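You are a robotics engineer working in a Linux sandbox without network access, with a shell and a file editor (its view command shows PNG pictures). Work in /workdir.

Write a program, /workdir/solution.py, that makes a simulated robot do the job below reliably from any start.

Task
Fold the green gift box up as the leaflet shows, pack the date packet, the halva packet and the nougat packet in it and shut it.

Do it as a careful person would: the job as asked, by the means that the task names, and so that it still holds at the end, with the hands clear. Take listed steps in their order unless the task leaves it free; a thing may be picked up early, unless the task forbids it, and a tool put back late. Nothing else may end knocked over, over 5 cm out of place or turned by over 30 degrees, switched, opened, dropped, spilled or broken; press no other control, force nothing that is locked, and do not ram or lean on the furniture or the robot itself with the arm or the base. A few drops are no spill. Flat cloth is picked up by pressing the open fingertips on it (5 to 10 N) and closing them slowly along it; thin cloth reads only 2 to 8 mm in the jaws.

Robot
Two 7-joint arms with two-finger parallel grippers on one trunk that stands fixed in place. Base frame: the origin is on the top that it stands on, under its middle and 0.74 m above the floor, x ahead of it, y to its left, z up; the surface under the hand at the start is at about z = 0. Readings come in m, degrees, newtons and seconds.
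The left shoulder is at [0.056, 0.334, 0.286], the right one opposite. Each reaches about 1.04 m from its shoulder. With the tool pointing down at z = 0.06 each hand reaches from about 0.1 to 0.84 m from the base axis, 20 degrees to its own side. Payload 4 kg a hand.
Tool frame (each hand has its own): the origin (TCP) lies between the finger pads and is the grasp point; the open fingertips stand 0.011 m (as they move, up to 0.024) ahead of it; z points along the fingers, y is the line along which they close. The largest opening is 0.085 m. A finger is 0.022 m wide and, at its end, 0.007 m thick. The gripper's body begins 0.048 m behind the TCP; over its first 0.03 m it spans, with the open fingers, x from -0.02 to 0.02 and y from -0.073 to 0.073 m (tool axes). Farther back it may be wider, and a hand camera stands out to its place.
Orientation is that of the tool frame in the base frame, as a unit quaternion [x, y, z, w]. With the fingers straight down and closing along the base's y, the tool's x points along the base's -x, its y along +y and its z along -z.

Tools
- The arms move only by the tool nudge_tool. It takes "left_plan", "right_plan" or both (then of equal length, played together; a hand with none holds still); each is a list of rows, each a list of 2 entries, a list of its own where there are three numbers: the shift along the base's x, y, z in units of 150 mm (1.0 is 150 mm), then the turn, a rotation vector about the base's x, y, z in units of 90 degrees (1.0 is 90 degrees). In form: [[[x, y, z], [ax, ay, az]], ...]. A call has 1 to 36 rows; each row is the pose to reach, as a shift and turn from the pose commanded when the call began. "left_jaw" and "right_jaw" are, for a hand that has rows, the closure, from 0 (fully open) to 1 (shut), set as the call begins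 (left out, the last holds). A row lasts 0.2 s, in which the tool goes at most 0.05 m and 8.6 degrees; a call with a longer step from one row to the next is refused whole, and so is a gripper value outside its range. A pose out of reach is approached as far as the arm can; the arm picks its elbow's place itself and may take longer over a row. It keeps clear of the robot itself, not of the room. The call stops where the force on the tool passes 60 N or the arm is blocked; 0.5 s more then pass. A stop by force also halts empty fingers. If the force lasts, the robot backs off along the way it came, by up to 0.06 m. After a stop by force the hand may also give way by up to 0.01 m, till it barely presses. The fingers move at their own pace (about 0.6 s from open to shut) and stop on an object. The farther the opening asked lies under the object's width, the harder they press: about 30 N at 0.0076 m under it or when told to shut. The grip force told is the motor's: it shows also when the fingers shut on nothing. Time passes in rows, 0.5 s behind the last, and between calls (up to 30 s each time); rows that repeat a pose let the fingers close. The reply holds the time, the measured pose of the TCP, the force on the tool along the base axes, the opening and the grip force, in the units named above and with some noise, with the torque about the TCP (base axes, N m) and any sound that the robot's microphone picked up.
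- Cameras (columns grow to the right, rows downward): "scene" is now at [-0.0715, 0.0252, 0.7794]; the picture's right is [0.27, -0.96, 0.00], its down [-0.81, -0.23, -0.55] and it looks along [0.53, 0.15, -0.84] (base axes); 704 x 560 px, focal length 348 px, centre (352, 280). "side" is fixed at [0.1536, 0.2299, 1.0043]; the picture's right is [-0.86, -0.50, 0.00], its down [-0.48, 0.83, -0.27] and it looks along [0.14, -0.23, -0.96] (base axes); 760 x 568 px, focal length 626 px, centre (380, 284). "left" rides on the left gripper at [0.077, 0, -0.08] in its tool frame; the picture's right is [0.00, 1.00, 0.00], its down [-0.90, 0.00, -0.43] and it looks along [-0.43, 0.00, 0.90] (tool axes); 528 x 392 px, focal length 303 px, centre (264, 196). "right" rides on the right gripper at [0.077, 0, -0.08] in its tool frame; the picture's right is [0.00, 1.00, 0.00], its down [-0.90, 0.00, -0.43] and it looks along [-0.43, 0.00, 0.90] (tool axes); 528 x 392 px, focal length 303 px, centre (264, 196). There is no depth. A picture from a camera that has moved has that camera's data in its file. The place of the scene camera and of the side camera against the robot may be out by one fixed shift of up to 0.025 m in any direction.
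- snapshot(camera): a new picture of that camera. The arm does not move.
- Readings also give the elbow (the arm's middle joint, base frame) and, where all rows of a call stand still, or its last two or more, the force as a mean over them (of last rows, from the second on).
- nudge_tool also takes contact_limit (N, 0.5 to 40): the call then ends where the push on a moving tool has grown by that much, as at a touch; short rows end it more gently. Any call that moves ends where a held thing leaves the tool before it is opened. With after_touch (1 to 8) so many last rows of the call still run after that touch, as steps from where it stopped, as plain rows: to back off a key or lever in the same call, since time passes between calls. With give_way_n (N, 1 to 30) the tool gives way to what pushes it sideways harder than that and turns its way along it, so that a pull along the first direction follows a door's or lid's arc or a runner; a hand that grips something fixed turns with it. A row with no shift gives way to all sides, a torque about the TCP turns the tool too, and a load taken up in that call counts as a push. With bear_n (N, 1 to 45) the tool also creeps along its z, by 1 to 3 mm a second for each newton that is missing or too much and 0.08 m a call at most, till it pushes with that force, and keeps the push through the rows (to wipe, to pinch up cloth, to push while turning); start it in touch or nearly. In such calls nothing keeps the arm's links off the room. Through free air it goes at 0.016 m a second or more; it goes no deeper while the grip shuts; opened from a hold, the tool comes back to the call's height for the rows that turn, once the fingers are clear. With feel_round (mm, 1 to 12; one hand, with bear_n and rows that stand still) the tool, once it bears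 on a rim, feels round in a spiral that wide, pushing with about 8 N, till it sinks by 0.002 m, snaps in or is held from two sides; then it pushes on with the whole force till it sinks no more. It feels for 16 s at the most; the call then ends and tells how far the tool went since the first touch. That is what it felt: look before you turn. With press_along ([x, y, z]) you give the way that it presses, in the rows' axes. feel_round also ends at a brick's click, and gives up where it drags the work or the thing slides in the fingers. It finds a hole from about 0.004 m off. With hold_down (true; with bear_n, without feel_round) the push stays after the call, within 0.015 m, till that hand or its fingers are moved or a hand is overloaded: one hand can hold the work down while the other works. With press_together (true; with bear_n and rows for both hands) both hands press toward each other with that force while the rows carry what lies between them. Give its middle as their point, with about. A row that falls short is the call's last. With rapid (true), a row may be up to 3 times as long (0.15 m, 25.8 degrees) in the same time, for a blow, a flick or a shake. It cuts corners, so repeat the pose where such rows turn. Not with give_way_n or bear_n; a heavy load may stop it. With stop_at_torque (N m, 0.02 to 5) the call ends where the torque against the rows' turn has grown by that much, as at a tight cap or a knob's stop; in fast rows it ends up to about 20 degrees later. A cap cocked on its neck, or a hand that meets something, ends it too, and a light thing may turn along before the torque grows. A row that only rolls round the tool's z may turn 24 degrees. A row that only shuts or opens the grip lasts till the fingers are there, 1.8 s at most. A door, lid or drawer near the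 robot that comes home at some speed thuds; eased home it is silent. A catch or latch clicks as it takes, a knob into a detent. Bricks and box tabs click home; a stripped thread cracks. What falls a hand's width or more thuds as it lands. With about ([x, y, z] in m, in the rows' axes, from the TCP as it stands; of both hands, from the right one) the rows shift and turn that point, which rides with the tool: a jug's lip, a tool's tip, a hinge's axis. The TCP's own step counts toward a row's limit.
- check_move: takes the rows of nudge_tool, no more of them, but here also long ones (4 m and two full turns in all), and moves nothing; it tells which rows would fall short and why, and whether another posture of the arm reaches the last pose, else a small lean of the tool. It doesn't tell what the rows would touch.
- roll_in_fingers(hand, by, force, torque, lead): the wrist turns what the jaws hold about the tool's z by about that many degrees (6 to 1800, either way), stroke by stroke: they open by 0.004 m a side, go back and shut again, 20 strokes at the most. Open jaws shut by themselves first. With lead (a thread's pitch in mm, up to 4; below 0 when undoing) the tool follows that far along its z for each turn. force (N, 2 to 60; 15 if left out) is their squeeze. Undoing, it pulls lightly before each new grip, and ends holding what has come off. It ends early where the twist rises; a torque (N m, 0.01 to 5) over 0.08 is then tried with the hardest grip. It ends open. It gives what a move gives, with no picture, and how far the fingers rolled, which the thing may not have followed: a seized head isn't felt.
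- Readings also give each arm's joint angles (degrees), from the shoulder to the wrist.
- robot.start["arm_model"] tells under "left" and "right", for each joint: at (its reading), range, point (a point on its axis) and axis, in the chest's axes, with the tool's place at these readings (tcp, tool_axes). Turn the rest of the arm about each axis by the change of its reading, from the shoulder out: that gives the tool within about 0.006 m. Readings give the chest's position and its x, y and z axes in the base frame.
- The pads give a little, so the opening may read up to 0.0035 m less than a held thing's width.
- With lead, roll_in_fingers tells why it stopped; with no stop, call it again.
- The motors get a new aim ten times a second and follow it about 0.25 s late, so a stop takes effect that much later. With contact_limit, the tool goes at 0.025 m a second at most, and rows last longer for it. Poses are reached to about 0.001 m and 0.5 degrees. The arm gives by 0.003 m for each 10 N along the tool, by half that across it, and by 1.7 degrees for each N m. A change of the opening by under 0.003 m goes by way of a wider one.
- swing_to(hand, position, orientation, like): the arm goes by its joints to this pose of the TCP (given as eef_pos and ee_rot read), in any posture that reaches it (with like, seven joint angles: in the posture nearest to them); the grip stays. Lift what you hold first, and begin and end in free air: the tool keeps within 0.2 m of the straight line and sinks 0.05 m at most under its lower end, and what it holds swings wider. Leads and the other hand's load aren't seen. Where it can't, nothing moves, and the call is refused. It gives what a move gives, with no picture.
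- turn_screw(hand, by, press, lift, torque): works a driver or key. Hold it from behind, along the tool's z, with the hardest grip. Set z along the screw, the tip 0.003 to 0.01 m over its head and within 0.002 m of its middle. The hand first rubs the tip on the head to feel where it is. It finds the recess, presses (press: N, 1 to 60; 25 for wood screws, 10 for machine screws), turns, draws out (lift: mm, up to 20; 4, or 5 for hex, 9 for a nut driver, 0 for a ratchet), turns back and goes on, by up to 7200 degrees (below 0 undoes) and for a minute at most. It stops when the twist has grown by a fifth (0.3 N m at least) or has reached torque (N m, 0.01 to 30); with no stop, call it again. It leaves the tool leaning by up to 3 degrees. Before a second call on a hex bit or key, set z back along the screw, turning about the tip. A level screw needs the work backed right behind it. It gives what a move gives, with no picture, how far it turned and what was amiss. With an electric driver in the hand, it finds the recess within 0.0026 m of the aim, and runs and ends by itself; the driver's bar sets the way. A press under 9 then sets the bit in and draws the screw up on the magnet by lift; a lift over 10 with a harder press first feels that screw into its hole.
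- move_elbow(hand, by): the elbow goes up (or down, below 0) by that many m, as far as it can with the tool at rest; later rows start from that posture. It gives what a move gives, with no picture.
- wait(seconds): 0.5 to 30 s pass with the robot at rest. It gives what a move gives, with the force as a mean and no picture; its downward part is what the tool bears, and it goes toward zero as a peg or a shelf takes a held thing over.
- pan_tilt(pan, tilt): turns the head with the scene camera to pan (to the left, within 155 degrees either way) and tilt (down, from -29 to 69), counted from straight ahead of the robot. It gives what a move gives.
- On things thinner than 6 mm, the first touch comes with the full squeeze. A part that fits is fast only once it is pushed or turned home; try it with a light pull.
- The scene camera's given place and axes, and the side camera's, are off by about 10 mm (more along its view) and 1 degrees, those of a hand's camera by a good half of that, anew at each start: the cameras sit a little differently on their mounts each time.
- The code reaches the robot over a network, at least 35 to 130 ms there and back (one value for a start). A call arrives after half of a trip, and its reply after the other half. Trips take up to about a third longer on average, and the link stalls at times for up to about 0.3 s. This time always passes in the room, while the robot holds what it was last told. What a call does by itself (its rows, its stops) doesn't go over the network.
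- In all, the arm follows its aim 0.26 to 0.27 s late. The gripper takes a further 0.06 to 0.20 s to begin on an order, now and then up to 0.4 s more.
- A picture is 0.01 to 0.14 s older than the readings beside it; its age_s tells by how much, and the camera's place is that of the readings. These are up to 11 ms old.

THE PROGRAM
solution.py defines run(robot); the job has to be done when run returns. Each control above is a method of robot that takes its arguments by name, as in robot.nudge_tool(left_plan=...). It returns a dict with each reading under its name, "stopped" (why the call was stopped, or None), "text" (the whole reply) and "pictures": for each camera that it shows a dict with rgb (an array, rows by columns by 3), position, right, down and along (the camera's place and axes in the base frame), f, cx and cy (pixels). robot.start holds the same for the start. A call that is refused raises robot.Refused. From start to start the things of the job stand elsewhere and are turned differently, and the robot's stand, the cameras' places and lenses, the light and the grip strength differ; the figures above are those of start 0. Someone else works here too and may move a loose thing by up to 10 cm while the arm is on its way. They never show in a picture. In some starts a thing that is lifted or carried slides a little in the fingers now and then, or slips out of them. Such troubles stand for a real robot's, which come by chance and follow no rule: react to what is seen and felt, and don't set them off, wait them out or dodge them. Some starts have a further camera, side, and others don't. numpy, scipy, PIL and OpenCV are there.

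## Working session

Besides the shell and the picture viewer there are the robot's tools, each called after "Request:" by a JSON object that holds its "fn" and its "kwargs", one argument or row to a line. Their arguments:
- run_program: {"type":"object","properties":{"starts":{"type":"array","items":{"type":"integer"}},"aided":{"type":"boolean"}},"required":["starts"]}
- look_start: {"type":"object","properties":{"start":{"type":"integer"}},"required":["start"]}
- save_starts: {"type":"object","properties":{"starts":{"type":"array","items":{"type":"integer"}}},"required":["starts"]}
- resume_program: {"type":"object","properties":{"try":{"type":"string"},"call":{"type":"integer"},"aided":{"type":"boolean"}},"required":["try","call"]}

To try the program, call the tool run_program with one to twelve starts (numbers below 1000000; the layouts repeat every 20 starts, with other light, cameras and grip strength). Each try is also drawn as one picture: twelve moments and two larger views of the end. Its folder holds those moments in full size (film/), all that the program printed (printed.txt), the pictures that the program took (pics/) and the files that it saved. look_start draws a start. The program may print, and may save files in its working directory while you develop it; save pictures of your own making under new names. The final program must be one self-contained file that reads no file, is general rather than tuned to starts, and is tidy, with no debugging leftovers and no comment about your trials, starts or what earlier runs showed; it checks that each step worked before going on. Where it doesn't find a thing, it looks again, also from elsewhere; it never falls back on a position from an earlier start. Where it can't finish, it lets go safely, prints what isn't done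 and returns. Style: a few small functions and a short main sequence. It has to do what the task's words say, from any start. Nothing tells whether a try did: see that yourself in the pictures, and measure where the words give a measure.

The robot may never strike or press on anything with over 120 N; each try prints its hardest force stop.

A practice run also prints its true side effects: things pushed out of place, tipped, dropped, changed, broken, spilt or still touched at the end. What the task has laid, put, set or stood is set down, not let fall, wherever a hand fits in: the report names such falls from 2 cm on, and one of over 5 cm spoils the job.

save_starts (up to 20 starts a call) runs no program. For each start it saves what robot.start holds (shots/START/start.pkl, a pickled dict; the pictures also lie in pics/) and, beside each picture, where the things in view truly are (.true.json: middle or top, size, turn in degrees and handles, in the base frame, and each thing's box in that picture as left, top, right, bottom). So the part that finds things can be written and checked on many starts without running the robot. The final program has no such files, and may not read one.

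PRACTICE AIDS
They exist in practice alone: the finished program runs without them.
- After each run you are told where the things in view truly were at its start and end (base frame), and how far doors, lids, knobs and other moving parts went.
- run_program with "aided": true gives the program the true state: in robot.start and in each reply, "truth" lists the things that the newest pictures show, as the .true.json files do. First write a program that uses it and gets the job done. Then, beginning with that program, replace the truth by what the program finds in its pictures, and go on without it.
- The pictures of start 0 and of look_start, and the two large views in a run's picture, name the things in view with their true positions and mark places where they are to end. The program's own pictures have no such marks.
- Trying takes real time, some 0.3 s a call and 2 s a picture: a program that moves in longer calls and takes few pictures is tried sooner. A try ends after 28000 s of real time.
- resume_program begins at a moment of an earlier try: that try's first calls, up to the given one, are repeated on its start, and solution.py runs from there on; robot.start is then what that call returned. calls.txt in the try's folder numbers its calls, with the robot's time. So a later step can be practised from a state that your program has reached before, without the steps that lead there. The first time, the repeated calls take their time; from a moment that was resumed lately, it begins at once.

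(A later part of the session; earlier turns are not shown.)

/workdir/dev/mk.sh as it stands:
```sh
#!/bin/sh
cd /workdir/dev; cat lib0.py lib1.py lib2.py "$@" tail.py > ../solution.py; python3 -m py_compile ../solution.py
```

Request:
{"fn": "run_program", "kwargs": {
  "starts": [0,4,9,14],
  "aided": true
}}

```text
start 0: the program ran to its end; ended at 905 s after 357 calls; force stops 0; side effects: none; picture: runs/042_start0/film.png
truly, at the start (base frame, m): green gift box middle [0.296, 0.107, 0.002], turned -93.0 degrees; date packet middle [0.484, 0.315, 0.011], turned 0.0 degrees; green gift box inside top [0.3, 0.107, 0.003], turned -93.0 degrees; halva packet middle [0.55, -0.092, 0.01], turned -25.0 degrees; nougat packet middle [0.166, -0.127, 0.01], turned -169.0 degrees; brass thumb nut middle [0.495, -0.205, 0.007], turned 0.0 degrees; green gift box right lid wing middle [0.466, -0.01, 0.002], turned to 0.0 degrees (shut 90.0, open 0.0); tea glass middle [0.42, -0.28, 0.038], turned 0.0 degrees; green gift box right back ear middle [0.376, -0.018, 0.002], turned to 0.0 degrees (shut 90.0, open 0.0); wooden handle bar middle [0.335, -0.2, 0.007], turned 0.0 degrees; tea glass middle [0.5, -0.285, 0.038], turned 0.0 degrees; green gift box right inner wall middle [0.286, -0.084, 0.002], turned to 0.0 degrees (shut 90.0, open 0.0); green gift box right wall top middle [0.287, -0.053, 0.002], turned to 0.0 degrees (shut 90.0, open 0.0); green gift box left lid wing middle [0.477, 0.206, 0.002], turned to 0.0 degrees (shut 90.0, open 0.0); green gift box right outer wall middle [0.289, -0.02, 0.002], turned to -0.0 degrees (shut 90.0, open 0.0); green gift box left back ear middle [0.388, 0.223, 0.002], turned to 0.0 degrees (shut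 90.0, open 0.0)
truly, at the end (base frame, m): green gift box middle [0.331, 0.135, 0.002], turned -100.0 degrees; date packet middle [0.345, 0.188, 0.014], turned -9.0 degrees; green gift box inside top [0.335, 0.134, 0.003], turned -100.0 degrees; halva packet middle [0.321, 0.08, 0.013], turned -11.0 degrees; nougat packet middle [0.335, 0.136, 0.013], turned 169.0 degrees; tea glass middle [0.42, -0.28, 0.038], turned 0.0 degrees; wooden handle bar middle [0.335, -0.2, 0.007], turned 0.0 degrees; tea glass middle [0.422, -0.36, 0.038], turned 0.0 degrees; tea glass middle [0.5, -0.285, 0.038], turned 0.0 degrees; wooden tea carrier middle [0.29, -0.405, 0.065], turned -90.0 degrees; brass thumb nut middle [0.495, -0.205, 0.007], turned 0.0 degrees; tea glass middle [0.502, -0.365, 0.038], turned 0.0 degrees; tea glass middle [0.42, -0.44, 0.038], turned 0.0 degrees; green gift box right lid wing middle [0.349, 0.046, 0.116], turned to 96.6 degrees (shut 90.0, open 0.0); green gift box left lid wing middle [0.378, 0.212, 0.116], turned to 98.0 degrees (shut 90.0, open 0.0); tea glass middle [0.5, -0.445, 0.038], turned 0.0 degrees
truly, parts that move: green gift box right lid wing turns from 90 (shut) to 0 (open) degrees: 0 at the start, -0.2 to 163.2 on the way, 96.6 at the end; green gift box right back ear turns from 90 (shut) to 0 (open) degrees: 0 at the start, -58.1 to 158.1 on the way, 89.5 at the end; green gift box right inner wall turns from 90 (shut) to 0 (open) degrees: 0 at the start, 0 to 106 on the way, 94.4 at the end; green gift box right wall top turns from 90 (shut) to 0 (open) degrees: 0 at the start, 0 to 87.7 on the way, 84.9 at the end; green gift box left lid wing turns from 90 (shut) to 0 (open) degrees: 0 at the start, -0.3 to 164.6 on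 the way, 98 at the end; green gift box right outer wall turns from 90 (shut) to 0 (open) degrees: -0 at the start, -0 to 90.5 on the way, 89.5 at the end; green gift box left back ear turns from 90 (shut) to 0 (open) degrees: 0 at the start, -58.1 to 158.3 on the way, 89.5 at the end; green gift box left inner wall turns from 90 (shut) to 0 (open) degrees: 0 at the start, 0 to 109.1 on the way, 89.9 at the end
200 t567 left side: (333 105 -10) e(-0.5 -1.4 1.1) bw=85 fw=89 liw=86 low=90 lwt=93 (1.0 1502.0) c4 
271 t739 flap: (333 109 -12) e(-1.4 -1.3 0.8) l=-35 tf=51 (1.0 762.0) c4 
  273 grip date left 0.88 (0.5 1.0 0.0)
296 t787 pack the date packet: (333 109 -12) e(-1.4 -1.3 0.7)  () c4 d(9 55 -0)
  298 grip halva right 0.82 (0.2 -0.5 -1.0)
320 t831 pack the halva packet: (333 109 -12) e(-1.5 -1.6 0.7)  () c4 d(9 55 -0) h(3 -54 -2)
  322 grip nougat left 0.88 (2.2 0.6 -1.0)
339 t867 pack the nougat packet: (333 109 -12) e(-1.4 -1.8 0.9)  () c4 d(9 59 -0) h(3 -54 -2) n(8 2 179)
stopped in row 11 (left hand): the arm was blocked (hand on the other arm); the commanded pose is now the measured one; trying again
357 t905 shut the lid: (408 158 -10) e(-71.9 -36.5 0.1) bw=90 l=5 liw=90 lwt=89 tf=67 (1.0 3474.0) c4 
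The box is folded, packed and shut.

start 4: the program ran to its end; ended at 1434 s after 602 calls; force stops 1, the hardest at 60 N; side effects: none; picture: runs/042_start4/film.png
truly, at the start (base frame, m): green gift box middle [0.302, 0.065, 0.002], turned -64.0 degrees; date packet middle [0.583, 0.28, 0.011], turned 89.0 degrees; green gift box inside top [0.306, 0.067, 0.003], turned -64.0 degrees; halva packet middle [0.471, -0.124, 0.01], turned -109.0 degrees; nougat packet middle [0.104, 0.039, 0.01], turned 99.0 degrees; green gift box left lid wing middle [0.412, 0.24, 0.002], turned to 0.0 degrees (shut 90.0, open 0.0); green gift box right inner wall middle [0.387, -0.107, 0.002], turned to 0.0 degrees (shut 90.0, open 0.0); green gift box right wall top middle [0.372, -0.078, 0.002], turned to 0.0 degrees (shut 90.0, open 0.0); green gift box left back ear middle [0.326, 0.212, 0.002], turned to 0.0 degrees (shut 90.0, open 0.0); brass thumb nut middle [0.495, -0.205, 0.007], turned 0.0 degrees; green gift box right back ear middle [0.433, -0.005, 0.002], turned to 0.0 degrees (shut 90.0, open 0.0); green gift box right outer wall middle [0.358, -0.049, 0.002], turned to -0.0 degrees (shut 90.0, open 0.0); tea glass middle [0.42, -0.28, 0.038], turned 0.0 degrees; green gift box lid middle [0.458, 0.142, 0.002], turned to -0.0 degrees (shut 90.0, open 0.0); tea glass middle [0.5, -0.285, 0.038], turned 0.0 degrees; wooden handle bar middle [0.335, -0.2, 0.007], turned 0.0 degrees
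truly, at the end (base frame, m): green gift box middle [0.347, 0.098, 0.002], turned -100.0 degrees; date packet middle [0.361, 0.147, 0.014], turned -7.0 degrees; green gift box inside top [0.351, 0.097, 0.003], turned -100.0 degrees; halva packet middle [0.338, 0.041, 0.013], turned -11.0 degrees; nougat packet middle [0.353, 0.097, 0.013], turned 170.0 degrees; tea glass middle [0.42, -0.28, 0.038], turned 0.0 degrees; wooden handle bar middle [0.335, -0.2, 0.007], turned 0.0 degrees; tea glass middle [0.422, -0.36, 0.038], turned 0.0 degrees; tea glass middle [0.5, -0.285, 0.038], turned 0.0 degrees; wooden tea carrier middle [0.29, -0.405, 0.065], turned -90.0 degrees; green gift box right lid wing middle [0.368, 0.008, 0.117], turned to 96.9 degrees (shut 90.0, open 0.0); brass thumb nut middle [0.495, -0.205, 0.007], turned 0.0 degrees; tea glass middle [0.502, -0.365, 0.038], turned 0.0 degrees; tea glass middle [0.42, -0.44, 0.038], turned 0.0 degrees; green gift box right wall top middle [0.33, 0.004, 0.06], turned to 78.0 degrees (shut 90.0, open 0.0); green gift box right outer wall middle [0.33, 0.001, 0.031], turned to 89.6 degrees (shut 90.0, open 0.0)
truly, parts that move: green gift box left lid wing turns from 90 (shut) to 0 (open) degrees: 0 at the start, 0 to 163.4 on the way, 96.4 at the end; green gift box right inner wall turns from 90 (shut) to 0 (open) degrees: 0 at the start, 0 to 108.2 on the way, 101.1 at the end; green gift box right wall top turns from 90 (shut) to 0 (open) degrees: 0 at the start, 0 to 80.4 on the way, 78 at the end; green gift box left back ear turns from 90 (shut) to 0 (open) degrees: 0 at the start, -58.6 to 157.1 on the way, 89.5 at the end; green gift box right back ear turns from 90 (shut) to 0 (open) degrees: 0 at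 the start, -58.6 to 157.3 on the way, 89.5 at the end; green gift box right outer wall turns from 90 (shut) to 0 (open) degrees: -0 at the start, -0 to 90.5 on the way, 89.6 at the end; green gift box lid turns from 90 (shut) to 0 (open) degrees: -0 at the start, -74.4 to 28.4 on the way, 4.8 at the end; green gift box right front ear turns from 90 (shut) to 0 (open) degrees: -0 at the start, -57.9 to 153.9 on the way, 89.5 at the end
  27 grip halva right 0.74 (-0.6 0.3 0.0)
  26 aside halva (170 -100 -60) 0.6
  47 grip nougat right 0.76 (0.6 0.4 -1.0)
  44 aside nougat (90 200 -150) 0.3
  65 grip date left 0.83 (2.5 0.5 0.0)
  64 aside date (90 -120 -30) 1.3
  83 search date (95 -122 150)
stopped in row 3 (left hand): the force on the tool passed its limit at 60 N (the readings are from after the stop); the commanded pose is now the measured one; trying again
  107 search date (95 -123 151)
  135 search date (95 -123 150)
  169 search date (95 -122 150)
  186 search date (95 -123 150)
  196 search date (95 -122 150)
  224 search date (95 -122 150)
  241 search date (95 -122 150)
  251 search date (95 -123 150)
  280 search date (95 -122 151)
  317 search date (95 -122 151)
  334 search date (95 -122 151)
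  344 search date (96 -122 151)
381 t981 left side: (407 79 10) e(-2.1 1.3 0.1) bw=85 fw=90 liw=87 low=90 lwt=92 (1.0 1547.0) c4 
  382 search date (95 -123 150)
  418 search date (95 -122 150)
  435 search date (95 -122 150)
  445 search date (95 -122 151)
  481 search date (95 -122 150)
507 t1261 flap: (358 60 -11) e(-2.4 -0.4 0.2) liw=90 lwt=90 tf=53 (1.0 204.0) c4 
  508 search date (96 -122 150)
  518 grip date left 0.77 (0.5 -0.9 0.0)
541 t1325 pack the date packet: (358 60 -11) e(-2.5 -0.4 0.3)  () c4 d(7 56 1)
  543 grip halva right 0.77 (-0.3 -1.6 0.0)
564 t1365 pack the halva packet: (358 60 -11) e(-2.4 -0.7 0.3)  () c4 d(7 56 1) h(4 -54 -1)
  566 grip nougat right 0.90 (1.1 -0.0 0.0)
584 t1399 pack the nougat packet: (358 60 -11) e(-2.3 -0.6 0.2)  () c4 d(7 58 1) h(5 -56 -1) n(8 1 180)
stopped in row 11 (left hand): the arm was blocked (hand on the other arm); the commanded pose is now the measured one; trying again
602 t1434 shut the lid: (435 119 -10) e(-82.6 -35.8 -0.1) bw=88 l=5 tf=72 (1.0 3423.0) c4 
The box is folded, packed and shut.

start 9: the program ran to its end; ended at 1171 s after 415 calls; force stops 2, the hardest at 65 N; side effects: none; picture: runs/042_start9/film.png
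truly, at the start (base frame, m): green gift box middle [0.291, 0.194, 0.002], turned -72.0 degrees; date packet middle [0.494, 0.411, 0.011], turned 22.0 degrees; green gift box inside top [0.295, 0.196, 0.003], turned -72.0 degrees; halva packet middle [0.083, 0.083, 0.01], turned 96.0 degrees; nougat packet middle [0.276, -0.046, 0.01], turned -14.0 degrees; green gift box right inner wall middle [0.352, 0.013, 0.002], turned to 0.0 degrees (shut 90.0, open 0.0); green gift box right wall top middle [0.341, 0.043, 0.002], turned to 0.0 degrees (shut 90.0, open 0.0); green gift box right outer wall middle [0.331, 0.074, 0.002], turned to -0.0 degrees (shut 90.0, open 0.0); green gift box right back ear middle [0.411, 0.107, 0.002], turned to 0.0 degrees (shut 90.0, open 0.0); wooden handle bar middle [0.335, -0.1, 0.007], turned 0.0 degrees; green gift box right front ear middle [0.247, 0.052, 0.002], turned to -0.0 degrees (shut 90.0, open 0.0); tea glass middle [0.42, -0.18, 0.038], turned 0.0 degrees; brass thumb nut middle [0.495, -0.105, 0.007], turned 0.0 degrees; green gift box left lid wing middle [0.423, 0.353, 0.002], turned to 0.0 degrees (shut 90.0, open 0.0); green gift box right lid wing middle [0.492, 0.147, 0.002], turned to 0.0 degrees (shut 90.0, open 0.0); tea glass middle [0.5, -0.185, 0.038], turned 0.0 degrees
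truly, at the end (base frame, m): green gift box middle [0.36, 0.133, 0.002], turned -130.0 degrees; date packet middle [0.152, -0.078, 0.011], turned -141.0 degrees; green gift box inside top [0.363, 0.13, 0.003], turned -130.0 degrees; halva packet middle [0.083, 0.083, 0.01], turned 96.0 degrees; nougat packet middle [0.148, 0.138, 0.01], turned 59.0 degrees; tea glass middle [0.422, -0.26, 0.038], turned 0.0 degrees; tea glass middle [0.42, -0.18, 0.038], turned 0.0 degrees; wooden tea carrier middle [0.29, -0.305, 0.065], turned -90.0 degrees; tea glass middle [0.42, -0.34, 0.038], turned 0.0 degrees; tea glass middle [0.502, -0.265, 0.038], turned 0.0 degrees; green gift box right lid wing middle [0.397, -0.038, 0.082], turned to -0.7 degrees (shut 90.0, open 0.0); tea glass middle [0.5, -0.185, 0.038], turned 0.0 degrees; wooden handle bar middle [0.335, -0.1, 0.007], turned 0.0 degrees; tea glass middle [0.5, -0.345, 0.038], turned 0.0 degrees; tea infuser middle [0.5, -0.427, 0.039], turned 0.0 degrees; brass thumb nut middle [0.495, -0.105, 0.007], turned 0.0 degrees
truly, parts that move: green gift box right inner wall turns from 90 (shut) to 0 (open) degrees: 0 at the start, 0 to 118.4 on the way, 68.3 at the end; green gift box right wall top turns from 90 (shut) to 0 (open) degrees: 0 at the start, 0 to 38.7 on the way, 20.3 at the end; green gift box right outer wall turns from 90 (shut) to 0 (open) degrees: -0 at the start, -0 to 91.9 on the way, 23.1 at the end; green gift box right back ear turns from 90 (shut) to 0 (open) degrees: 0 at the start, -10.7 to 152 on the way, 83.6 at the end; green gift box right front ear turns from 90 (shut) to 0 (open) degrees: -0 at the start, -53 to 155.4 on the way, 87.3 at the end; green gift box left lid wing turns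 from 90 (shut) to 0 (open) degrees: 0 at the start, -0.7 to 0 on the way, -0.6 at the end; green gift box right lid wing turns from 90 (shut) to 0 (open) degrees: 0 at the start, -6.1 to 0 on the way, -0.7 at the end; green gift box left back ear turns from 90 (shut) to 0 (open) degrees: 0 at the start, -10.7 to 155 on the way, 87.7 at the end
  27 grip date left 0.86 (0.9 -0.4 0.0)
  26 aside date (170 -60 -150) 1.1
  45 grip nougat right 0.89 (0.1 1.6 0.0)
a hand cannot get where it should; trying again
stopped in row 8 (left hand): the force on the tool passed its limit at 62 N (the readings are from after the stop); the commanded pose is now the measured one; trying again
stopped in row 2 (left hand): the force on the tool passed its limit at 65 N (the readings are from after the stop); the commanded pose is now the measured one; trying again
227 t669 left side: (361 202 -17) e(-0.7 -0.4 0.4) bw=61 fw=90 l=-27 liw=57 low=50 lwt=19 riw=70 row=17 (0.8 748.0) c0 
the box has moved; trying again
the box has moved; trying again
the box has moved; trying again
  289 grip nougat right 0.88 (0.2 0.4 0.0)
  288 aside nougat (150 140 -120) 0.5
the box has moved; trying again
the box has moved; trying again
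Stopped: the card does not stay folded. Not done: fold the right wing, fold the flap, pack the date packet, pack the halva packet, pack the nougat packet, shut the lid.

start 14: the program ran to its end; ended at 351 s after 111 calls; force stops 0; side effects: none; picture: runs/042_start14/film.png
truly, at the start (base frame, m): green gift box middle [0.325, 0.358, 0.002], turned -116.0 degrees; date packet middle [0.579, 0.53, 0.011], turned -105.0 degrees; green gift box inside top [0.329, 0.356, 0.003], turned -116.0 degrees; halva packet middle [0.445, 0.074, 0.01], turned -142.0 degrees; nougat packet middle [0.064, 0.185, 0.01], turned 134.0 degrees; green gift box left wall top middle [0.396, 0.501, 0.002], turned to 0.0 degrees (shut 90.0, open 0.0); green gift box left inner wall middle [0.411, 0.53, 0.002], turned to 0.0 degrees (shut 90.0, open 0.0); green gift box left outer wall middle [0.382, 0.472, 0.002], turned to -0.0 degrees (shut 90.0, open 0.0); tea glass middle [0.42, -0.08, 0.038], turned 0.0 degrees; wooden handle bar middle [0.335, 0.0, 0.007], turned 0.0 degrees; green gift box left back ear middle [0.457, 0.428, 0.002], turned to 0.0 degrees (shut 90.0, open 0.0); green gift box left front ear middle [0.301, 0.505, 0.002], turned to -0.0 degrees (shut 90.0, open 0.0); brass thumb nut middle [0.495, -0.005, 0.007], turned 0.0 degrees; tea glass middle [0.5, -0.085, 0.038], turned 0.0 degrees; green gift box right lid wing middle [0.434, 0.183, 0.002], turned to 0.0 degrees (shut 90.0, open 0.0); green gift box right back ear middle [0.349, 0.211, 0.002], turned to 0.0 degrees (shut 90.0, open 0.0)
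truly, at the end (base frame, m): green gift box middle [0.294, 0.263, 0.002], turned -91.0 degrees; date packet middle [0.579, 0.53, 0.011], turned -105.0 degrees; green gift box inside top [0.298, 0.263, 0.003], turned -91.0 degrees; halva packet middle [0.171, 0.039, 0.01], turned -91.0 degrees; nougat packet middle [0.064, 0.185, 0.01], turned 134.0 degrees; tea glass middle [0.42, -0.24, 0.038], turned 0.0 degrees; wooden tea carrier middle [0.29, -0.205, 0.065], turned -90.0 degrees; tea glass middle [0.422, -0.16, 0.038], turned 0.0 degrees; green gift box left inner wall middle [0.296, 0.454, 0.002], turned to -0.0 degrees (shut 90.0, open 0.0); green gift box left wall top middle [0.296, 0.422, 0.002], turned to -0.0 degrees (shut 90.0, open 0.0); tea glass middle [0.5, -0.245, 0.038], turned 0.0 degrees; green tin middle [0.322, -0.42, 0.029], turned -86.0 degrees; green gift box left outer wall middle [0.295, 0.39, 0.002], turned to 0.0 degrees (shut 90.0, open 0.0); green gift box left back ear middle [0.382, 0.383, 0.002], turned to 0.0 degrees (shut 90.0, open 0.0); tea infuser middle [0.5, -0.327, 0.039], turned 0.0 degrees; tea glass middle [0.502, -0.165, 0.038], turned 0.0 degrees
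truly, parts that move: green gift box left wall top turns from 90 (shut) to 0 (open) degrees: 0 at the start, 0 to 0 on the way, -0 at the end; green gift box left inner wall turns from 90 (shut) to 0 (open) degrees: 0 at the start, 0 to 0 on the way, -0 at the end; green gift box left outer wall turns from 90 (shut) to 0 (open) degrees: -0 at the start, -0 to -0 on the way, 0 at the end; green gift box left back ear turns from 90 (shut) to 0 (open) degrees: 0 at the start, 0 to 0 on the way, 0 at the end; green gift box left front ear turns from 90 (shut) to 0 (open) degrees: -0 at the start, -0 to -0 on the way, 0 at the end; green gift box right lid wing turns from 90 (shut) to 0 (open) degrees: 0 at the start, 0 to 0 on the way, -0 at the end; green gift box right back ear turns from 90 (shut) to 0 (open) degrees: 0 at the start, 0 to 0 on the way, 0 at the end; green gift box back wall turns from 90 (shut) to 0 (open) degrees: -0 at the start, -0 to -0 on the way, 0 at the end
  27 grip halva right 0.80 (0.7 0.1 -1.0)
  26 aside halva (170 40 -90) 0.6
a hand cannot get where it should; trying again
a hand cannot get where it should; trying again
a hand cannot get where it should; trying again
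Stopped: the card does not stay folded. Not done: raise the front wall, raise the back wall, fold the left ears in, fold the right ears in, fold the right side, fold the left side, fold the left wing, fold the right wing, fold the flap, pack the date packet, pack the halva packet, pack the nougat packet, shut the lid.
```

```bash
cd /workdir; ls; ls src; wc -l src/*.py; cat src/mk.sh; cat src/a_geometry.py
```

```text
__pycache__
dev
pics
runs
shots
solution.py
src
start0
v
a_geometry.py
b_vision.py
c_packets.py
d_steps.py
e_arms.py
f_plan.py
g_job.py
h_main.py
lv.py
mk.sh
res.py
t_dbg.py
t_fit.py
t_lib.py
t_ov.py
t_ov2.py
t_pk.py
t_plan.py
t_prep.py
t_reach.py
x1.py
x2.py
x_res.py
z_dev.py
   118 src/a_geometry.py
   124 src/b_vision.py
    63 src/c_packets.py
   341 src/d_steps.py
   128 src/e_arms.py
   200 src/f_plan.py
   199 src/g_job.py
    18 src/h_main.py
    21 src/lv.py
     6 src/res.py
    17 src/t_dbg.py
    21 src/t_fit.py
    16 src/t_lib.py
    11 src/t_ov.py
    10 src/t_ov2.py
    16 src/t_pk.py
    24 src/t_plan.py
    19 src/t_prep.py
    40 src/t_reach.py
    18 src/x1.py
     2 src/x2.py
     1 src/x_res.py
    89 src/z_dev.py
  1502 total
#!/bin/sh
cd /workdir/src; cat [a-h]_*.py "$@" > ../solution.py; python3 -m py_compile ../solution.py
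"""Fold the green gift box, pack the three packets in it and shut it.

Lengths are in mm, angles in degrees and poses are 4 x 4 matrices. The box frame has its origin under
the middle of the box's floor, x toward the lid, y to the left and z up.
"""
import itertools
import re
from functools import partial
from typing import NamedTuple

import cv2
import numpy as np
from scipy import ndimage
from scipy.optimize import least_squares
from scipy.spatial.transform import Rotation


class Trouble(Exception):
    """A step did not work."""


# ---------------------------------------------------------------- geometry

def sin(angle):
    return np.sin(np.radians(angle))


def cos(angle):
    return np.cos(np.radians(angle))


def shift(x=0, y=0, z=0):
    pose = np.eye(4)
    pose[:3, 3] = x, y, z
    return pose


def spin(x=0, y=0, z=0):
    pose = np.eye(4)
    pose[:3, :3] = Rotation.from_rotvec(np.radians([x, y, z])).as_matrix()
    return pose


def frame(x, y, yaw):
    return shift(x, y) @ spin(z=yaw)


def place_of(pose):
    return np.array([pose[0, 3], pose[1, 3], np.degrees(np.arctan2(pose[1, 0], pose[0, 0]))])


def apply(pose, points):
    return np.asarray(points, float) @ pose[:3, :3].T + pose[:3, 3]


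def difference(start, end):
    """The shift and the rotation vector that take one pose to another."""
    return end[:3, 3] - start[:3, 3], np.degrees(Rotation.from_matrix(end[:3, :3] @ start[:3, :3].T).as_rotvec())


def between(start, end, part):
    way, turn = difference(start, end)
    return shift(*(start[:3, 3] + part * way)) @ spin(*(part * turn)) @ shift(*-start[:3, 3]) @ start


MIRROR = np.diag([1.0, -1.0, 1.0, 1.0])
SIGN = {'left': 1, 'right': -1}
OTHER = {'left': 'right', 'right': 'left'}


# ---------------------------------------------------------------- the things

def symmetric(half):
    return half + [(x, -y) for x, y in reversed(half)]


def box_panels():
    """Each panel of the blank: its parent, a point on its crease, the crease's axis and its outline."""
    panels = {
        'floor': (None, (0, 0), (0, 0), symmetric([(-59, 98), (59, 98)])),
        'front': ('floor', (-59, 0), (0, 1), symmetric([(-116.5, 95), (-59, 95)])),
        'back': ('floor', (59, 0), (0, -1), symmetric([(59, 95), (117, 95)])),
        'lid': ('back', (117, 0), (0, -1), symmetric([(117, 87), (231.5, 87)])),
        'flap': ('lid', (231.5, 0), (0, -1), symmetric([(231.5, 82), (262, 82), (276.6, 76), (282.5, 62)]))}
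    ear = [(114.5, 95), (112, 125), (98, 149), (66, 149), (62, 145), (62, 95)]
    for side, sign in SIGN.items():
        for name, parent, crease, outline in (
                ('front ear', 'front', 95, [(-x, y) for x, y in ear]),
                ('back ear', 'back', 95, ear),
                ('outer', 'floor', 98, [(-60, 98), (-60, 156), (60, 156), (60, 98)]),
                ('top', f'{side} outer', 156, [(-56, 156), (-56, 163), (56, 163), (56, 156)]),
                ('inner', f'{side} top', 163, [(-56, 163), (-53, 218.5), (53, 218.5), (56, 163)]),
                ('wing', 'lid', 87, [(120, 87), (123, 100), (135, 115), (167, 135), (207, 135), (223, 87)])):
            panels[f'{side} {name}'] = (parent, (0, sign * crease), (sign, 0), [(x, sign * y) for x, y in outline])
    return panels


PANELS = box_panels()


def panel_poses(folds):
    """Each panel's pose in the box frame, with the creases at the angles in folds."""
    poses = {None: np.eye(4)}
    for name, (parent, point, axis, _) in PANELS.items():
        turn = spin(*np.multiply(axis, folds.get(name, 0)))
        poses[name] = poses[parent] @ shift(*point, 1.5) @ turn @ shift(-point[0], -point[1], -1.5)
    del poses[None]
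    return poses


def along_outline(corners, spacing):
    """Points along a polygon's sides, clear of its corners, and the direction of the side at each."""
    points, directions = [], []
    for a, b in zip(corners, np.roll(corners, -1, axis=0)):
        count = max(1, int(np.linalg.norm(b - a) / spacing))
        points += [a + (b - a) * (k + 0.5) / count for k in range(count)]
        directions += [(b - a) / np.linalg.norm(b - a)] * count
    return np.array(points), np.array(directions)
```

```bash
cd /workdir/src; cat d_steps.py
```

```text
# ---------------------------------------------------------------- the hand's ways, in the box frame

SHUT = 4
HIGH = 245


class Move(NamedTuple):
    """One hand's way: its poses, its opening, the longest step of a row, and a wait or a lasting push at the end."""
    hand: str
    path: list
    opening: float = None
    step: float = 45
    wait: float = 0
    push: float = 0


def mirrored(moves):
    return [move._replace(hand=OTHER[move.hand], path=[MIRROR @ pose @ MIRROR for pose in move.path]) for move in moves]


def tool(yaw=0, lean_x=0, lean_y=0):
    """The hand pointing down, turned by yaw, with its body leaning toward x and y."""
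    return spin(-lean_y, lean_x) @ spin(z=yaw) @ spin(y=180)


def finger_length(opening):
    """How far the fingertips stand ahead of the TCP."""
    return np.sqrt(57.5 ** 2 - (opening / 2 - 5.5) ** 2) - 33.1


def at(point, attitude, opening=0, x=0, y=0):
    """The pose that has the spot (x, y) at the level of the fingertips on the point."""
    return shift(*point) @ attitude @ shift(-x, -y, -finger_length(opening))


def over(pose):
    return shift(z=max(0, HIGH - pose[2, 3])) @ pose


def press_floor(point, attitude):
    pose = at((*point, 5), attitude)
    return [Move('left', [over(pose), shift(z=25) @ pose], SHUT), Move('left', [pose], push=30)], [Move('left', [over(pose)])]


def pinch_wall(x):
    pose = at((x, 94.5, 25), tool())
    grip = [Move('left', [over(pose), pose], 30), Move('left', [pose] * 4, 2), Move('left', [shift(z=-1) @ pose])]
    return grip, [Move('left', [pose] * 2, 26), Move('left', [over(pose)])]


class Crease:
    """Poses for two fingertips side by side at a flat panel's crease. Here x points from the panel across the crease."""

    def __init__(self, origin, length, opening, yaw):
        self.origin, self.length, self.opening, self.yaw = origin, length, opening, yaw

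    def tips(self, first, second=None, lean=0):
        """The fingertips' leading edges at these (x, z)."""
        first, second = np.array(first), np.array(first if second is None else second)
        twist, tilt = np.degrees(np.arcsin((first - second) / (self.opening + 7)))
        x, z = (first + second) / 2
        attitude = spin(z=-twist) @ spin(x=tilt) @ tool(self.yaw, -lean)
        return self.origin @ at((x, 0, z), attitude, self.opening, x=-11 * cos(self.yaw))

    @staticmethod
    def face(angle, radius, gap=1.5):
        """A point on the underside of the panel when it is raised by that angle."""
        return -radius * cos(angle) - gap * sin(angle), 1.5 + radius * sin(angle) - gap * cos(angle)

    def get_under(self, hand, press, rise):
        """One fingertip rubs the edge upward, the other slips under it, then the first follows."""
        near, far, inside = -self.length - 5, -self.length - 14, press - self.length
        start = self.tips((near, 8), (far, 8))
        yield Move(hand, [over(start), start], self.opening)
        low = -0.5
        yield Move(hand, [self.tips(*pair) for pair in (
            ((near, low), (far, low)), ((inside, low), (near, low)), ((inside, rise), (near, low)),
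            ((inside, rise), (inside, low)), ((near + 2, rise), (inside + 1, low)),
            ((near + 2, low), (inside + 1, low)), ((inside, low), (inside, low)))], step=8)

    def carry(self, angle, up, press, lean):
        """The panel's edge rests on the fingers' flanks, that far up from their tips."""
        x = -self.length * cos(angle) + up * sin(lean) + press * cos(lean)
        return self.tips((x, self.length * sin(angle) - up * cos(lean) + press * sin(lean) / 2), lean=lean)

    def overfold(self, hand, angle, lean):
        """Holds the wall far over, so that it springs back to upright."""
        yield Move(hand, [self.tips(self.face(a, 45), lean=lean) for a in (110, 130, 150, angle)], step=15, wait=10)
        back = ((150, 0), (130, 0), (110, 5), (90, 10), (70, 20))
        yield Move(hand, [self.tips(self.face(a, 45), lean=lean + more) for a, more in back], step=30)

    def stride(self, angle, start, end, lean):
        """The fingertips step down the panel one after the other."""
        old, new = ([self.face(angle, radius, gap) for gap in (1.5, 11.5)] for radius in (start, end))
        pairs = (old[0], old[1]), (old[0], new[1]), (old[0], new[0]), (old[1], new[0]), (new[1], new[0]), (new[0], new[0])
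        return [self.tips(*pair, lean) for pair in pairs]


def raise_front():
    crease = Crease(frame(-59, 0, 0), 57.5, 85, 0)
    yield from crease.get_under('right', 6, 7)
    rising = ((12, 6, 7, 4), (18, 6, 7, 8), (25, 6, 6, 12), (35, 6, 5, 15), (45, 10, 4, 15), (55, 14, 3, 15))
    upright = [crease.tips(crease.face(angle, 45), lean=20) for angle in (75, 92)]
    yield Move('right', [crease.carry(*stage) for stage in rising] + upright, step=8)
    yield from crease.overfold('right', 161, 20)
    yield Move('right', [crease.tips((-35, 90)), over(crease.tips((-35, 90)))])


def raise_back():
    """Lifts wall and lid by the far edge. The hand then turns its camera away from the lid and goes down to the wall."""
    origin = frame(59, 0, 180)
    crease = Crease(origin, 223.5, 85, 180)
    yield from crease.get_under('left', 4, 14)
    rising = ((7, 3, 4), (12, 3, 8), (18, 3, 12), (25, 3, 15), (35, 2, 15), (45, 2, 15), (55, 1, 15), (68, 1, 18))
    yield Move('left', [crease.carry(angle, 14, press, lean) for angle, press, lean in rising], step=25)
    x, z = crease.face(75, 198.5)
    yield Move('left', [Crease(origin, 0, 0, 180).tips((x, z), lean=20)], SHUT)
    turning = [origin @ at((x - 10, 0, z + 3), tool(yaw, -20)) for yaw in (240, 300, 360)]
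    crease, upright = Crease(origin, 0, 85, 0), crease.face(88, 187.5)
    yield Move('left', turning + [Crease(origin, 0, 0, 0).tips(upright, lean=25)])
    yield Move('left', [crease.tips(upright, lean=25)] * 3, 85)
    down = crease.stride(88, 187.5, 155, 25) + [crease.tips(crease.face(90, 76), lean=25)] + crease.stride(90, 76, 45, 25)
    yield Move('left', down, step=25)
    yield from crease.overfold('left', 183, 25)
    away = at((240, 0, 130), tool(180, 20))
    yield Move('left', [at((139, 0, 40), tool(180, 45)), away, over(away)])


def fold_ears():
    """The shut fingers sweep each ear far into the box and let it spring back to square."""
    def behind(end, angle, z, lean_x=0, lean_y=0, radius=40):
        yaw = 0.9 * lean_y
        gap = 1.5 + 11 * abs(cos(angle - end * yaw)) + 7 * abs(sin(angle - end * yaw))
        point = end * (59 - radius * sin(angle) + gap * cos(angle)), 95 + radius * cos(angle) + gap * sin(angle), z
        return at(point, tool(yaw, lean_x, lean_y))

    start = at((-108, 122, 14), tool(0, -4))
    yield Move('left', [over(start), start], SHUT)
    sweep = ((0, 14, -4), (25, 18, -5), (50, 24, -5), (75, 31, -3), (95, 35, 0), (115, 30, 4), (135, 24, 8), (156, 18, 8))
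    yield Move('left', [behind(-1, *stage) for stage in sweep], step=20, wait=3)
    back = ((135, 16, 8, 3), (115, 14, 8, 10), (95, 13, 8, 15), (65, 13, 8, 15), (55, 90, 8, 15))
    yield Move('left', [behind(-1, *stage) for stage in back], step=30)
    yield Move('left', [at(point, tool(38, 5, 42)) for point in ((20, 185, 80), (112, 175, 50), (112, 132, 24))])
    sweep = ((-25, 22, 5, 42, 47), (0, 20, 5, 42, 46), (25, 20, 4, 38, 44), (50, 23, 0, 30, 42), (75, 30, -3, 18),
             (95, 35, -5, 8), (115, 30, -8, 3), (135, 24, -8), (160, 18, -8))
    yield Move('left', [behind(1, *stage) for stage in sweep], step=20, wait=3)
    back = ((135, 16, -6), (115, 14, -6, 6), (95, 13, -6, 15), (70, 13, -6, 22))
    away = at((20, 140, 90), tool(20, -10, 20))
    yield Move('left', [behind(1, *stage) for stage in back] + [away, over(at((10, 150, 90), tool(30, 0, 10)))], step=30)


def fold_side():
    """Raises the outer wall, rolls the inner wall over the ears with one finger and squeezes it home."""
    crease = Crease(frame(0, 98, -90), 123, 56, 180)

    def finger(point, lean, opening=56, edge=1, turn=90):
        x = point[0] - edge * (11 * cos(turn) + 3.5 * sin(turn))
        return crease.origin @ at((x, 31.5 * cos(turn), point[1]), tool(180 - turn, -lean), opening, y=-opening / 2 - 3.5)

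    def rolled(angle, radius):
        return (1 + 7 * sin(angle / 2) + radius * sin(angle) - 1.5 * cos(angle),
                59.5 + 7 * cos(angle / 2) + radius * cos(angle) + 1.5 * sin(angle))

    yield from crease.get_under('left', 5, 10)
    rising = ((8, 5, 4), (14, 5, 8), (22, 5, 12), (35, 4, 15), (50, 3, 15), (65, 2, 15))
    upright = crease.face(80, 106)
    yield Move('left', [crease.carry(angle, 10, press, lean) for angle, press, lean in rising] + [crease.tips(upright, lean=15)], step=20)
    yield Move('left', [finger(upright, 15, turn=turn) for turn in (30, 60, 90)])
    yield Move('left', [finger(rolled(angle, 42), 15) for angle in (0, 25, 50, 75, 90, 105)], step=15)
    for angle, radius, lean in ((125, 44, 10), (145, 46, 6), (160, 49, 2)):
        opening = (rolled(angle, radius)[0] + 1.5) / cos(lean)
        yield Move('left', [finger(rolled(angle, radius), lean, opening, -1)] * 2, opening, step=10)
    for x, z, opening in ((15, 12, 19), (10, 10, 15), (6, 7, 12), (5, 4, 11)):
        yield Move('left', [finger((x, z), -6, opening, -1)] * 3, opening, step=10)
    yield Move('left', [at((0, 93, 12), tool())] * 3 + [at((0, 93, 90), tool())], 25)
    yield Move('left', [at((0, 87, 90), tool()), at((0, 87, 66), tool())], SHUT)
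    yield Move('left', [at((0, 87, z), tool()) for z in (59, 59, 59, 50, 50, 50)], step=5)
    yield Move('left', [over(at((0, 87, 100), tool()))])


LEFT = np.array([0, 1.0, 0])
HINGE = np.array([64, 0, 59.3])


def lid_axes(elevation):
    """The way from the lid's hinge to its flap, and the way its inner face looks."""
    return np.array([cos(elevation), 0, sin(elevation)]), np.array([-sin(elevation), 0, cos(elevation)])


def jaws(point, body, closing, camera, opening=0, side=0):
    """The hand with its body, its line of closing and its camera in these directions from the point.

    With side 1 or -1, the point is the tip of that finger instead of the middle between the two.
    """
    x = np.cross(closing, body)
    x *= np.sign(x @ camera) / np.linalg.norm(x)
    attitude = np.eye(4)
    attitude[:3, :3] = np.c_[x, np.cross(x, body), -body]
    return at(point, attitude, opening, y=side * np.sign(attitude[:3, 1] @ closing) * opening / 2)


def fold_wing():
    """Rolls the wing over in the jaws, then squeezes it against the lid."""
    def pinched(elevation, angle, opening=0, out=0):
        along, inward = lid_axes(elevation)
        wing = cos(angle) * LEFT + sin(angle) * inward
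        body = cos(40) * wing + sin(40) * along
        point = HINGE + 66 * along + 87 * LEFT + 24 * wing + out * body
        return jaws(point, body, cos(angle) * inward - sin(angle) * LEFT, along, opening)

    def astride(elevation, angle, radius, opening, out=0, side=1):
        along, inward = lid_axes(elevation)
        body = cos(40) * LEFT + sin(40) * along
        point = HINGE + 68 * along + (87 + radius * cos(angle) + 1.5 * sin(angle)) * LEFT + out * body
        point += (radius * sin(angle) - 1.5 * cos(angle) - 7 * (angle < 85)) * inward
        return jaws(point, body, inward, along, opening, side)

    yield Move('left', [at((80, 180, 230), tool(90)), pinched(48, 0, 60, 70), pinched(48, 0, 60)], 60)
    yield Move('left', [pinched(48, 0)] * 4, 0)
    yield Move('left', [pinched(48 - 10 * k, 128 * k) for k in np.linspace(0, 1, 10)] +
               [pinched(38 + 8 * k, 128 - 62 * k) for k in np.linspace(0, 1, 5)])
    yield Move('left', [pinched(46, 66)] * 3 + [pinched(46, 66, 0, 55), pinched(42, 30, 0, 80)], 30)
    yield Move('left', [astride(34, 66, 34, 42, 50), astride(34, 66, 34, 42)], 42)
    sweep = ((46, 66, 34), (54, 70, 35), (60, 78, 38), (60, 90, 38), (60, 105, 38))
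    yield Move('left', [astride(*stage, 42) for stage in sweep], step=20)
    for angle in (120, 135, 150, 160):
        opening = 38 * sin(angle) - 1.5 * cos(angle) - 0.5
        yield Move('left', [astride(60, angle, 38, opening)] * 2, opening, step=10, wait=8 * (angle == 160))
    for opening in (30, 62):
        yield Move('left', [astride(60, 180, 38, opening, 0, -1)] * 2, opening, step=8)
    away = [astride(elevation, 180, 20, 62, out, -1) for elevation, out in ((60, 0), (48, 0), (48, 90))]
    yield Move('left', away + [at((80, 200, 230), tool(90))], step=20)


def fold_flap():
    """Rolls the flap over in the jaws."""
    body, closing = lid_axes(78)

    def pinched(elevation, angle, radius=26):
        flap, inward = lid_axes(elevation + angle)
        return jaws(HINGE + 114.5 * lid_axes(elevation)[0] + radius * flap - 35 * LEFT, flap, inward, LEFT)

    def around(elevation, gap=0, out=0):
        return jaws(HINGE + 165 * lid_axes(elevation)[0] + (out - 24) * body - gap * closing - 35 * LEFT, body, closing, LEFT, 60, -1)

    yield Move('right', [around(48, 12, 70), around(48, 12), around(55), around(65), around(74)], 60)
    for opening, gap in ((40, 1.5), (20, 1.5), (0, 0)):
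        point = HINGE + 114.5 * lid_axes(74)[0] + 26 * body - gap * closing - 35 * LEFT
        yield Move('right', [jaws(point, body, closing, LEFT, opening, -1)] * 2, opening, step=5)
    yield Move('right', [pinched(74, 4)] + [pinched(74 - 52 * k, 4 + 111 * k) for k in np.linspace(0, 1, 9)] +
               [pinched(22 + 26 * k, 115 - 63 * k) for k in np.linspace(0, 1, 5)])
    yield Move('right', [pinched(48, 52)] * 3 + [pinched(48, 52, 80)], 40)


def astride_flap(elevation, tilt, opening=37, inset=None):
    """One finger on the lid and one on the flap, which it keeps bent inward."""
    along, inward = lid_axes(elevation)
    inset = inset or opening * sin(tilt) - (opening * cos(tilt) - 2) * cos(117) / sin(117) - 1.5
    return jaws(HINGE + (114.5 - inset) * along - 1.5 * inward - 35 * LEFT, *lid_axes(elevation - tilt), LEFT, opening, -1)


def swing_lid():
    """Catches the flap from above and brings the lid over the box."""
    body, closing = lid_axes(78)

    def on_flap(elevation, angle, radius, out=0):
        flap, inward = lid_axes(elevation + angle)
        point = HINGE + 114.5 * lid_axes(elevation)[0] + radius * flap - 1.5 * inward - 35 * LEFT
        return jaws(point - 7 * (angle < 85) * closing + out * body, body, closing, LEFT, 37, 1)

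    yield Move('right', [on_flap(36, 52, 35, 75), on_flap(36, 52, 35)], 37)
    sweep = ((48, 52, 35), (60, 57, 35), (72, 64, 35), (78, 75, 35), (78, 90, 35))
    yield Move('right', [on_flap(*stage) for stage in sweep] + [astride_flap(78 + 2 * tilt, tilt) for tilt in (0, 6, 12)], step=20)


def tuck_lid():
    """Steers the flap in behind the front wall, lets go of it and presses the lid down."""
    sweep = ((112, 17), (120, 21), (128, 25), (140, 31), (152, 36), (158, 38), (162, 38))
    yield Move('right', [astride_flap(*stage) for stage in sweep], step=10)
    for opening in (55, 70):
        yield Move('right', [astride_flap(162, 38, opening, 34)] * 2, opening, step=5)
    yield Move('right', [astride_flap(elevation, elevation - 120, 70, 34) for elevation in (170, 176, 181)], step=10, wait=3)
    away = [astride_flap(elevation, elevation - 120, 70, 34) for elevation in (170, 150, 125)]
    yield Move('right', away + [over(away[-1])], step=20)


def towing(folds):
    """How the box is held to move it: by its front wall or, while flat, in the notches between ears and wings."""
    if folds:
        pose = at((-59, -30, 32), tool(-90))
        return [Move('right', [over(pose), pose], 26), Move('right', [pose] * 4, 0)], [Move('right', [pose] * 3 + [over(pose)], 26)]
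    pose = at((123.5, 124.5, 0), tool(90))
    down, up = Move('left', [over(pose), shift(z=12) @ pose, pose], 0), Move('left', [over(pose)])
    return [[move, *mirrored([move])] for move in (down, up)]


def slide_packet(hand, side):
    """The shut fingers slide the packet that was just set down toward that side."""
    way = ((-14, 85), (-14, 8), (18, 8), (12, 8), (10, 85))
    poses = [at((4, side * y, z), tool()) for y, z in way]
    return [Move(hand, poses[:1] * 4, SHUT), Move(hand, poses[1:2], step=15), Move(hand, poses[2:4], step=4), Move(hand, poses[4:])]


class Step(NamedTuple):
    """A step of the leaflet: how one hand holds the box, what follows, and the creases' angles that it leaves."""
    name: str
    hold: list
    work: list
    folds: dict


def step(name, holding, work, folds, side='left'):
    """Steps are written for the left of the box; those on the right are their mirror images."""
    hold, work = holding[0], [*work, *holding[1]]
    if side == 'right':
        hold, work = mirrored(hold), mirrored(work)
    return Step(name.format(side), hold, work, {crease.format(side): angle for crease, angle in folds.items()})


def by_right(holding):
    return [mirrored(moves) for moves in holding]


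ON_FLOOR = press_floor((0, 55), tool(265, 5, 12))
EARS = {'{} front ear': 90, '{} back ear': 90}
SIDE = {'{} outer': 90, '{} top': 90, '{} inner': 90}
FOLDING = (
    (step('raise the front wall', press_floor((22, 0), tool(180, 12)), raise_front(),
          {'front': 90, 'left front ear': -29, 'right front ear': -29}),
     step('raise the back wall', by_right(press_floor((-28, 0), tool())), raise_back(),
          {'back': 86, 'lid': -38, 'left back ear': -37, 'right back ear': -37})),
    (step('fold the {} ears in', by_right(ON_FLOOR), fold_ears(), EARS),),
    (step('fold the {} ears in', by_right(ON_FLOOR), fold_ears(), EARS, 'right'),
     step('fold the {} side', by_right(ON_FLOOR), fold_side(), SIDE, 'right')),
    (step('fold the {} side', by_right(pinch_wall(0)), fold_side(), SIDE),),
    (step('fold the {} wing', by_right(pinch_wall(0)), fold_wing(), {'{} wing': 97}),),
    (step('fold the {} wing', by_right(pinch_wall(0)), fold_wing(), {'{} wing': 97}, 'right'),
     step('fold the flap', pinch_wall(-35), fold_flap(), {'flap': 53})))
SHUTTING = (Step('shut the lid', pinch_wall(-35)[0], [*swing_lid(), *pinch_wall(-35)[1], *tuck_lid()], {'lid': 92, 'flap': 90}),)
```

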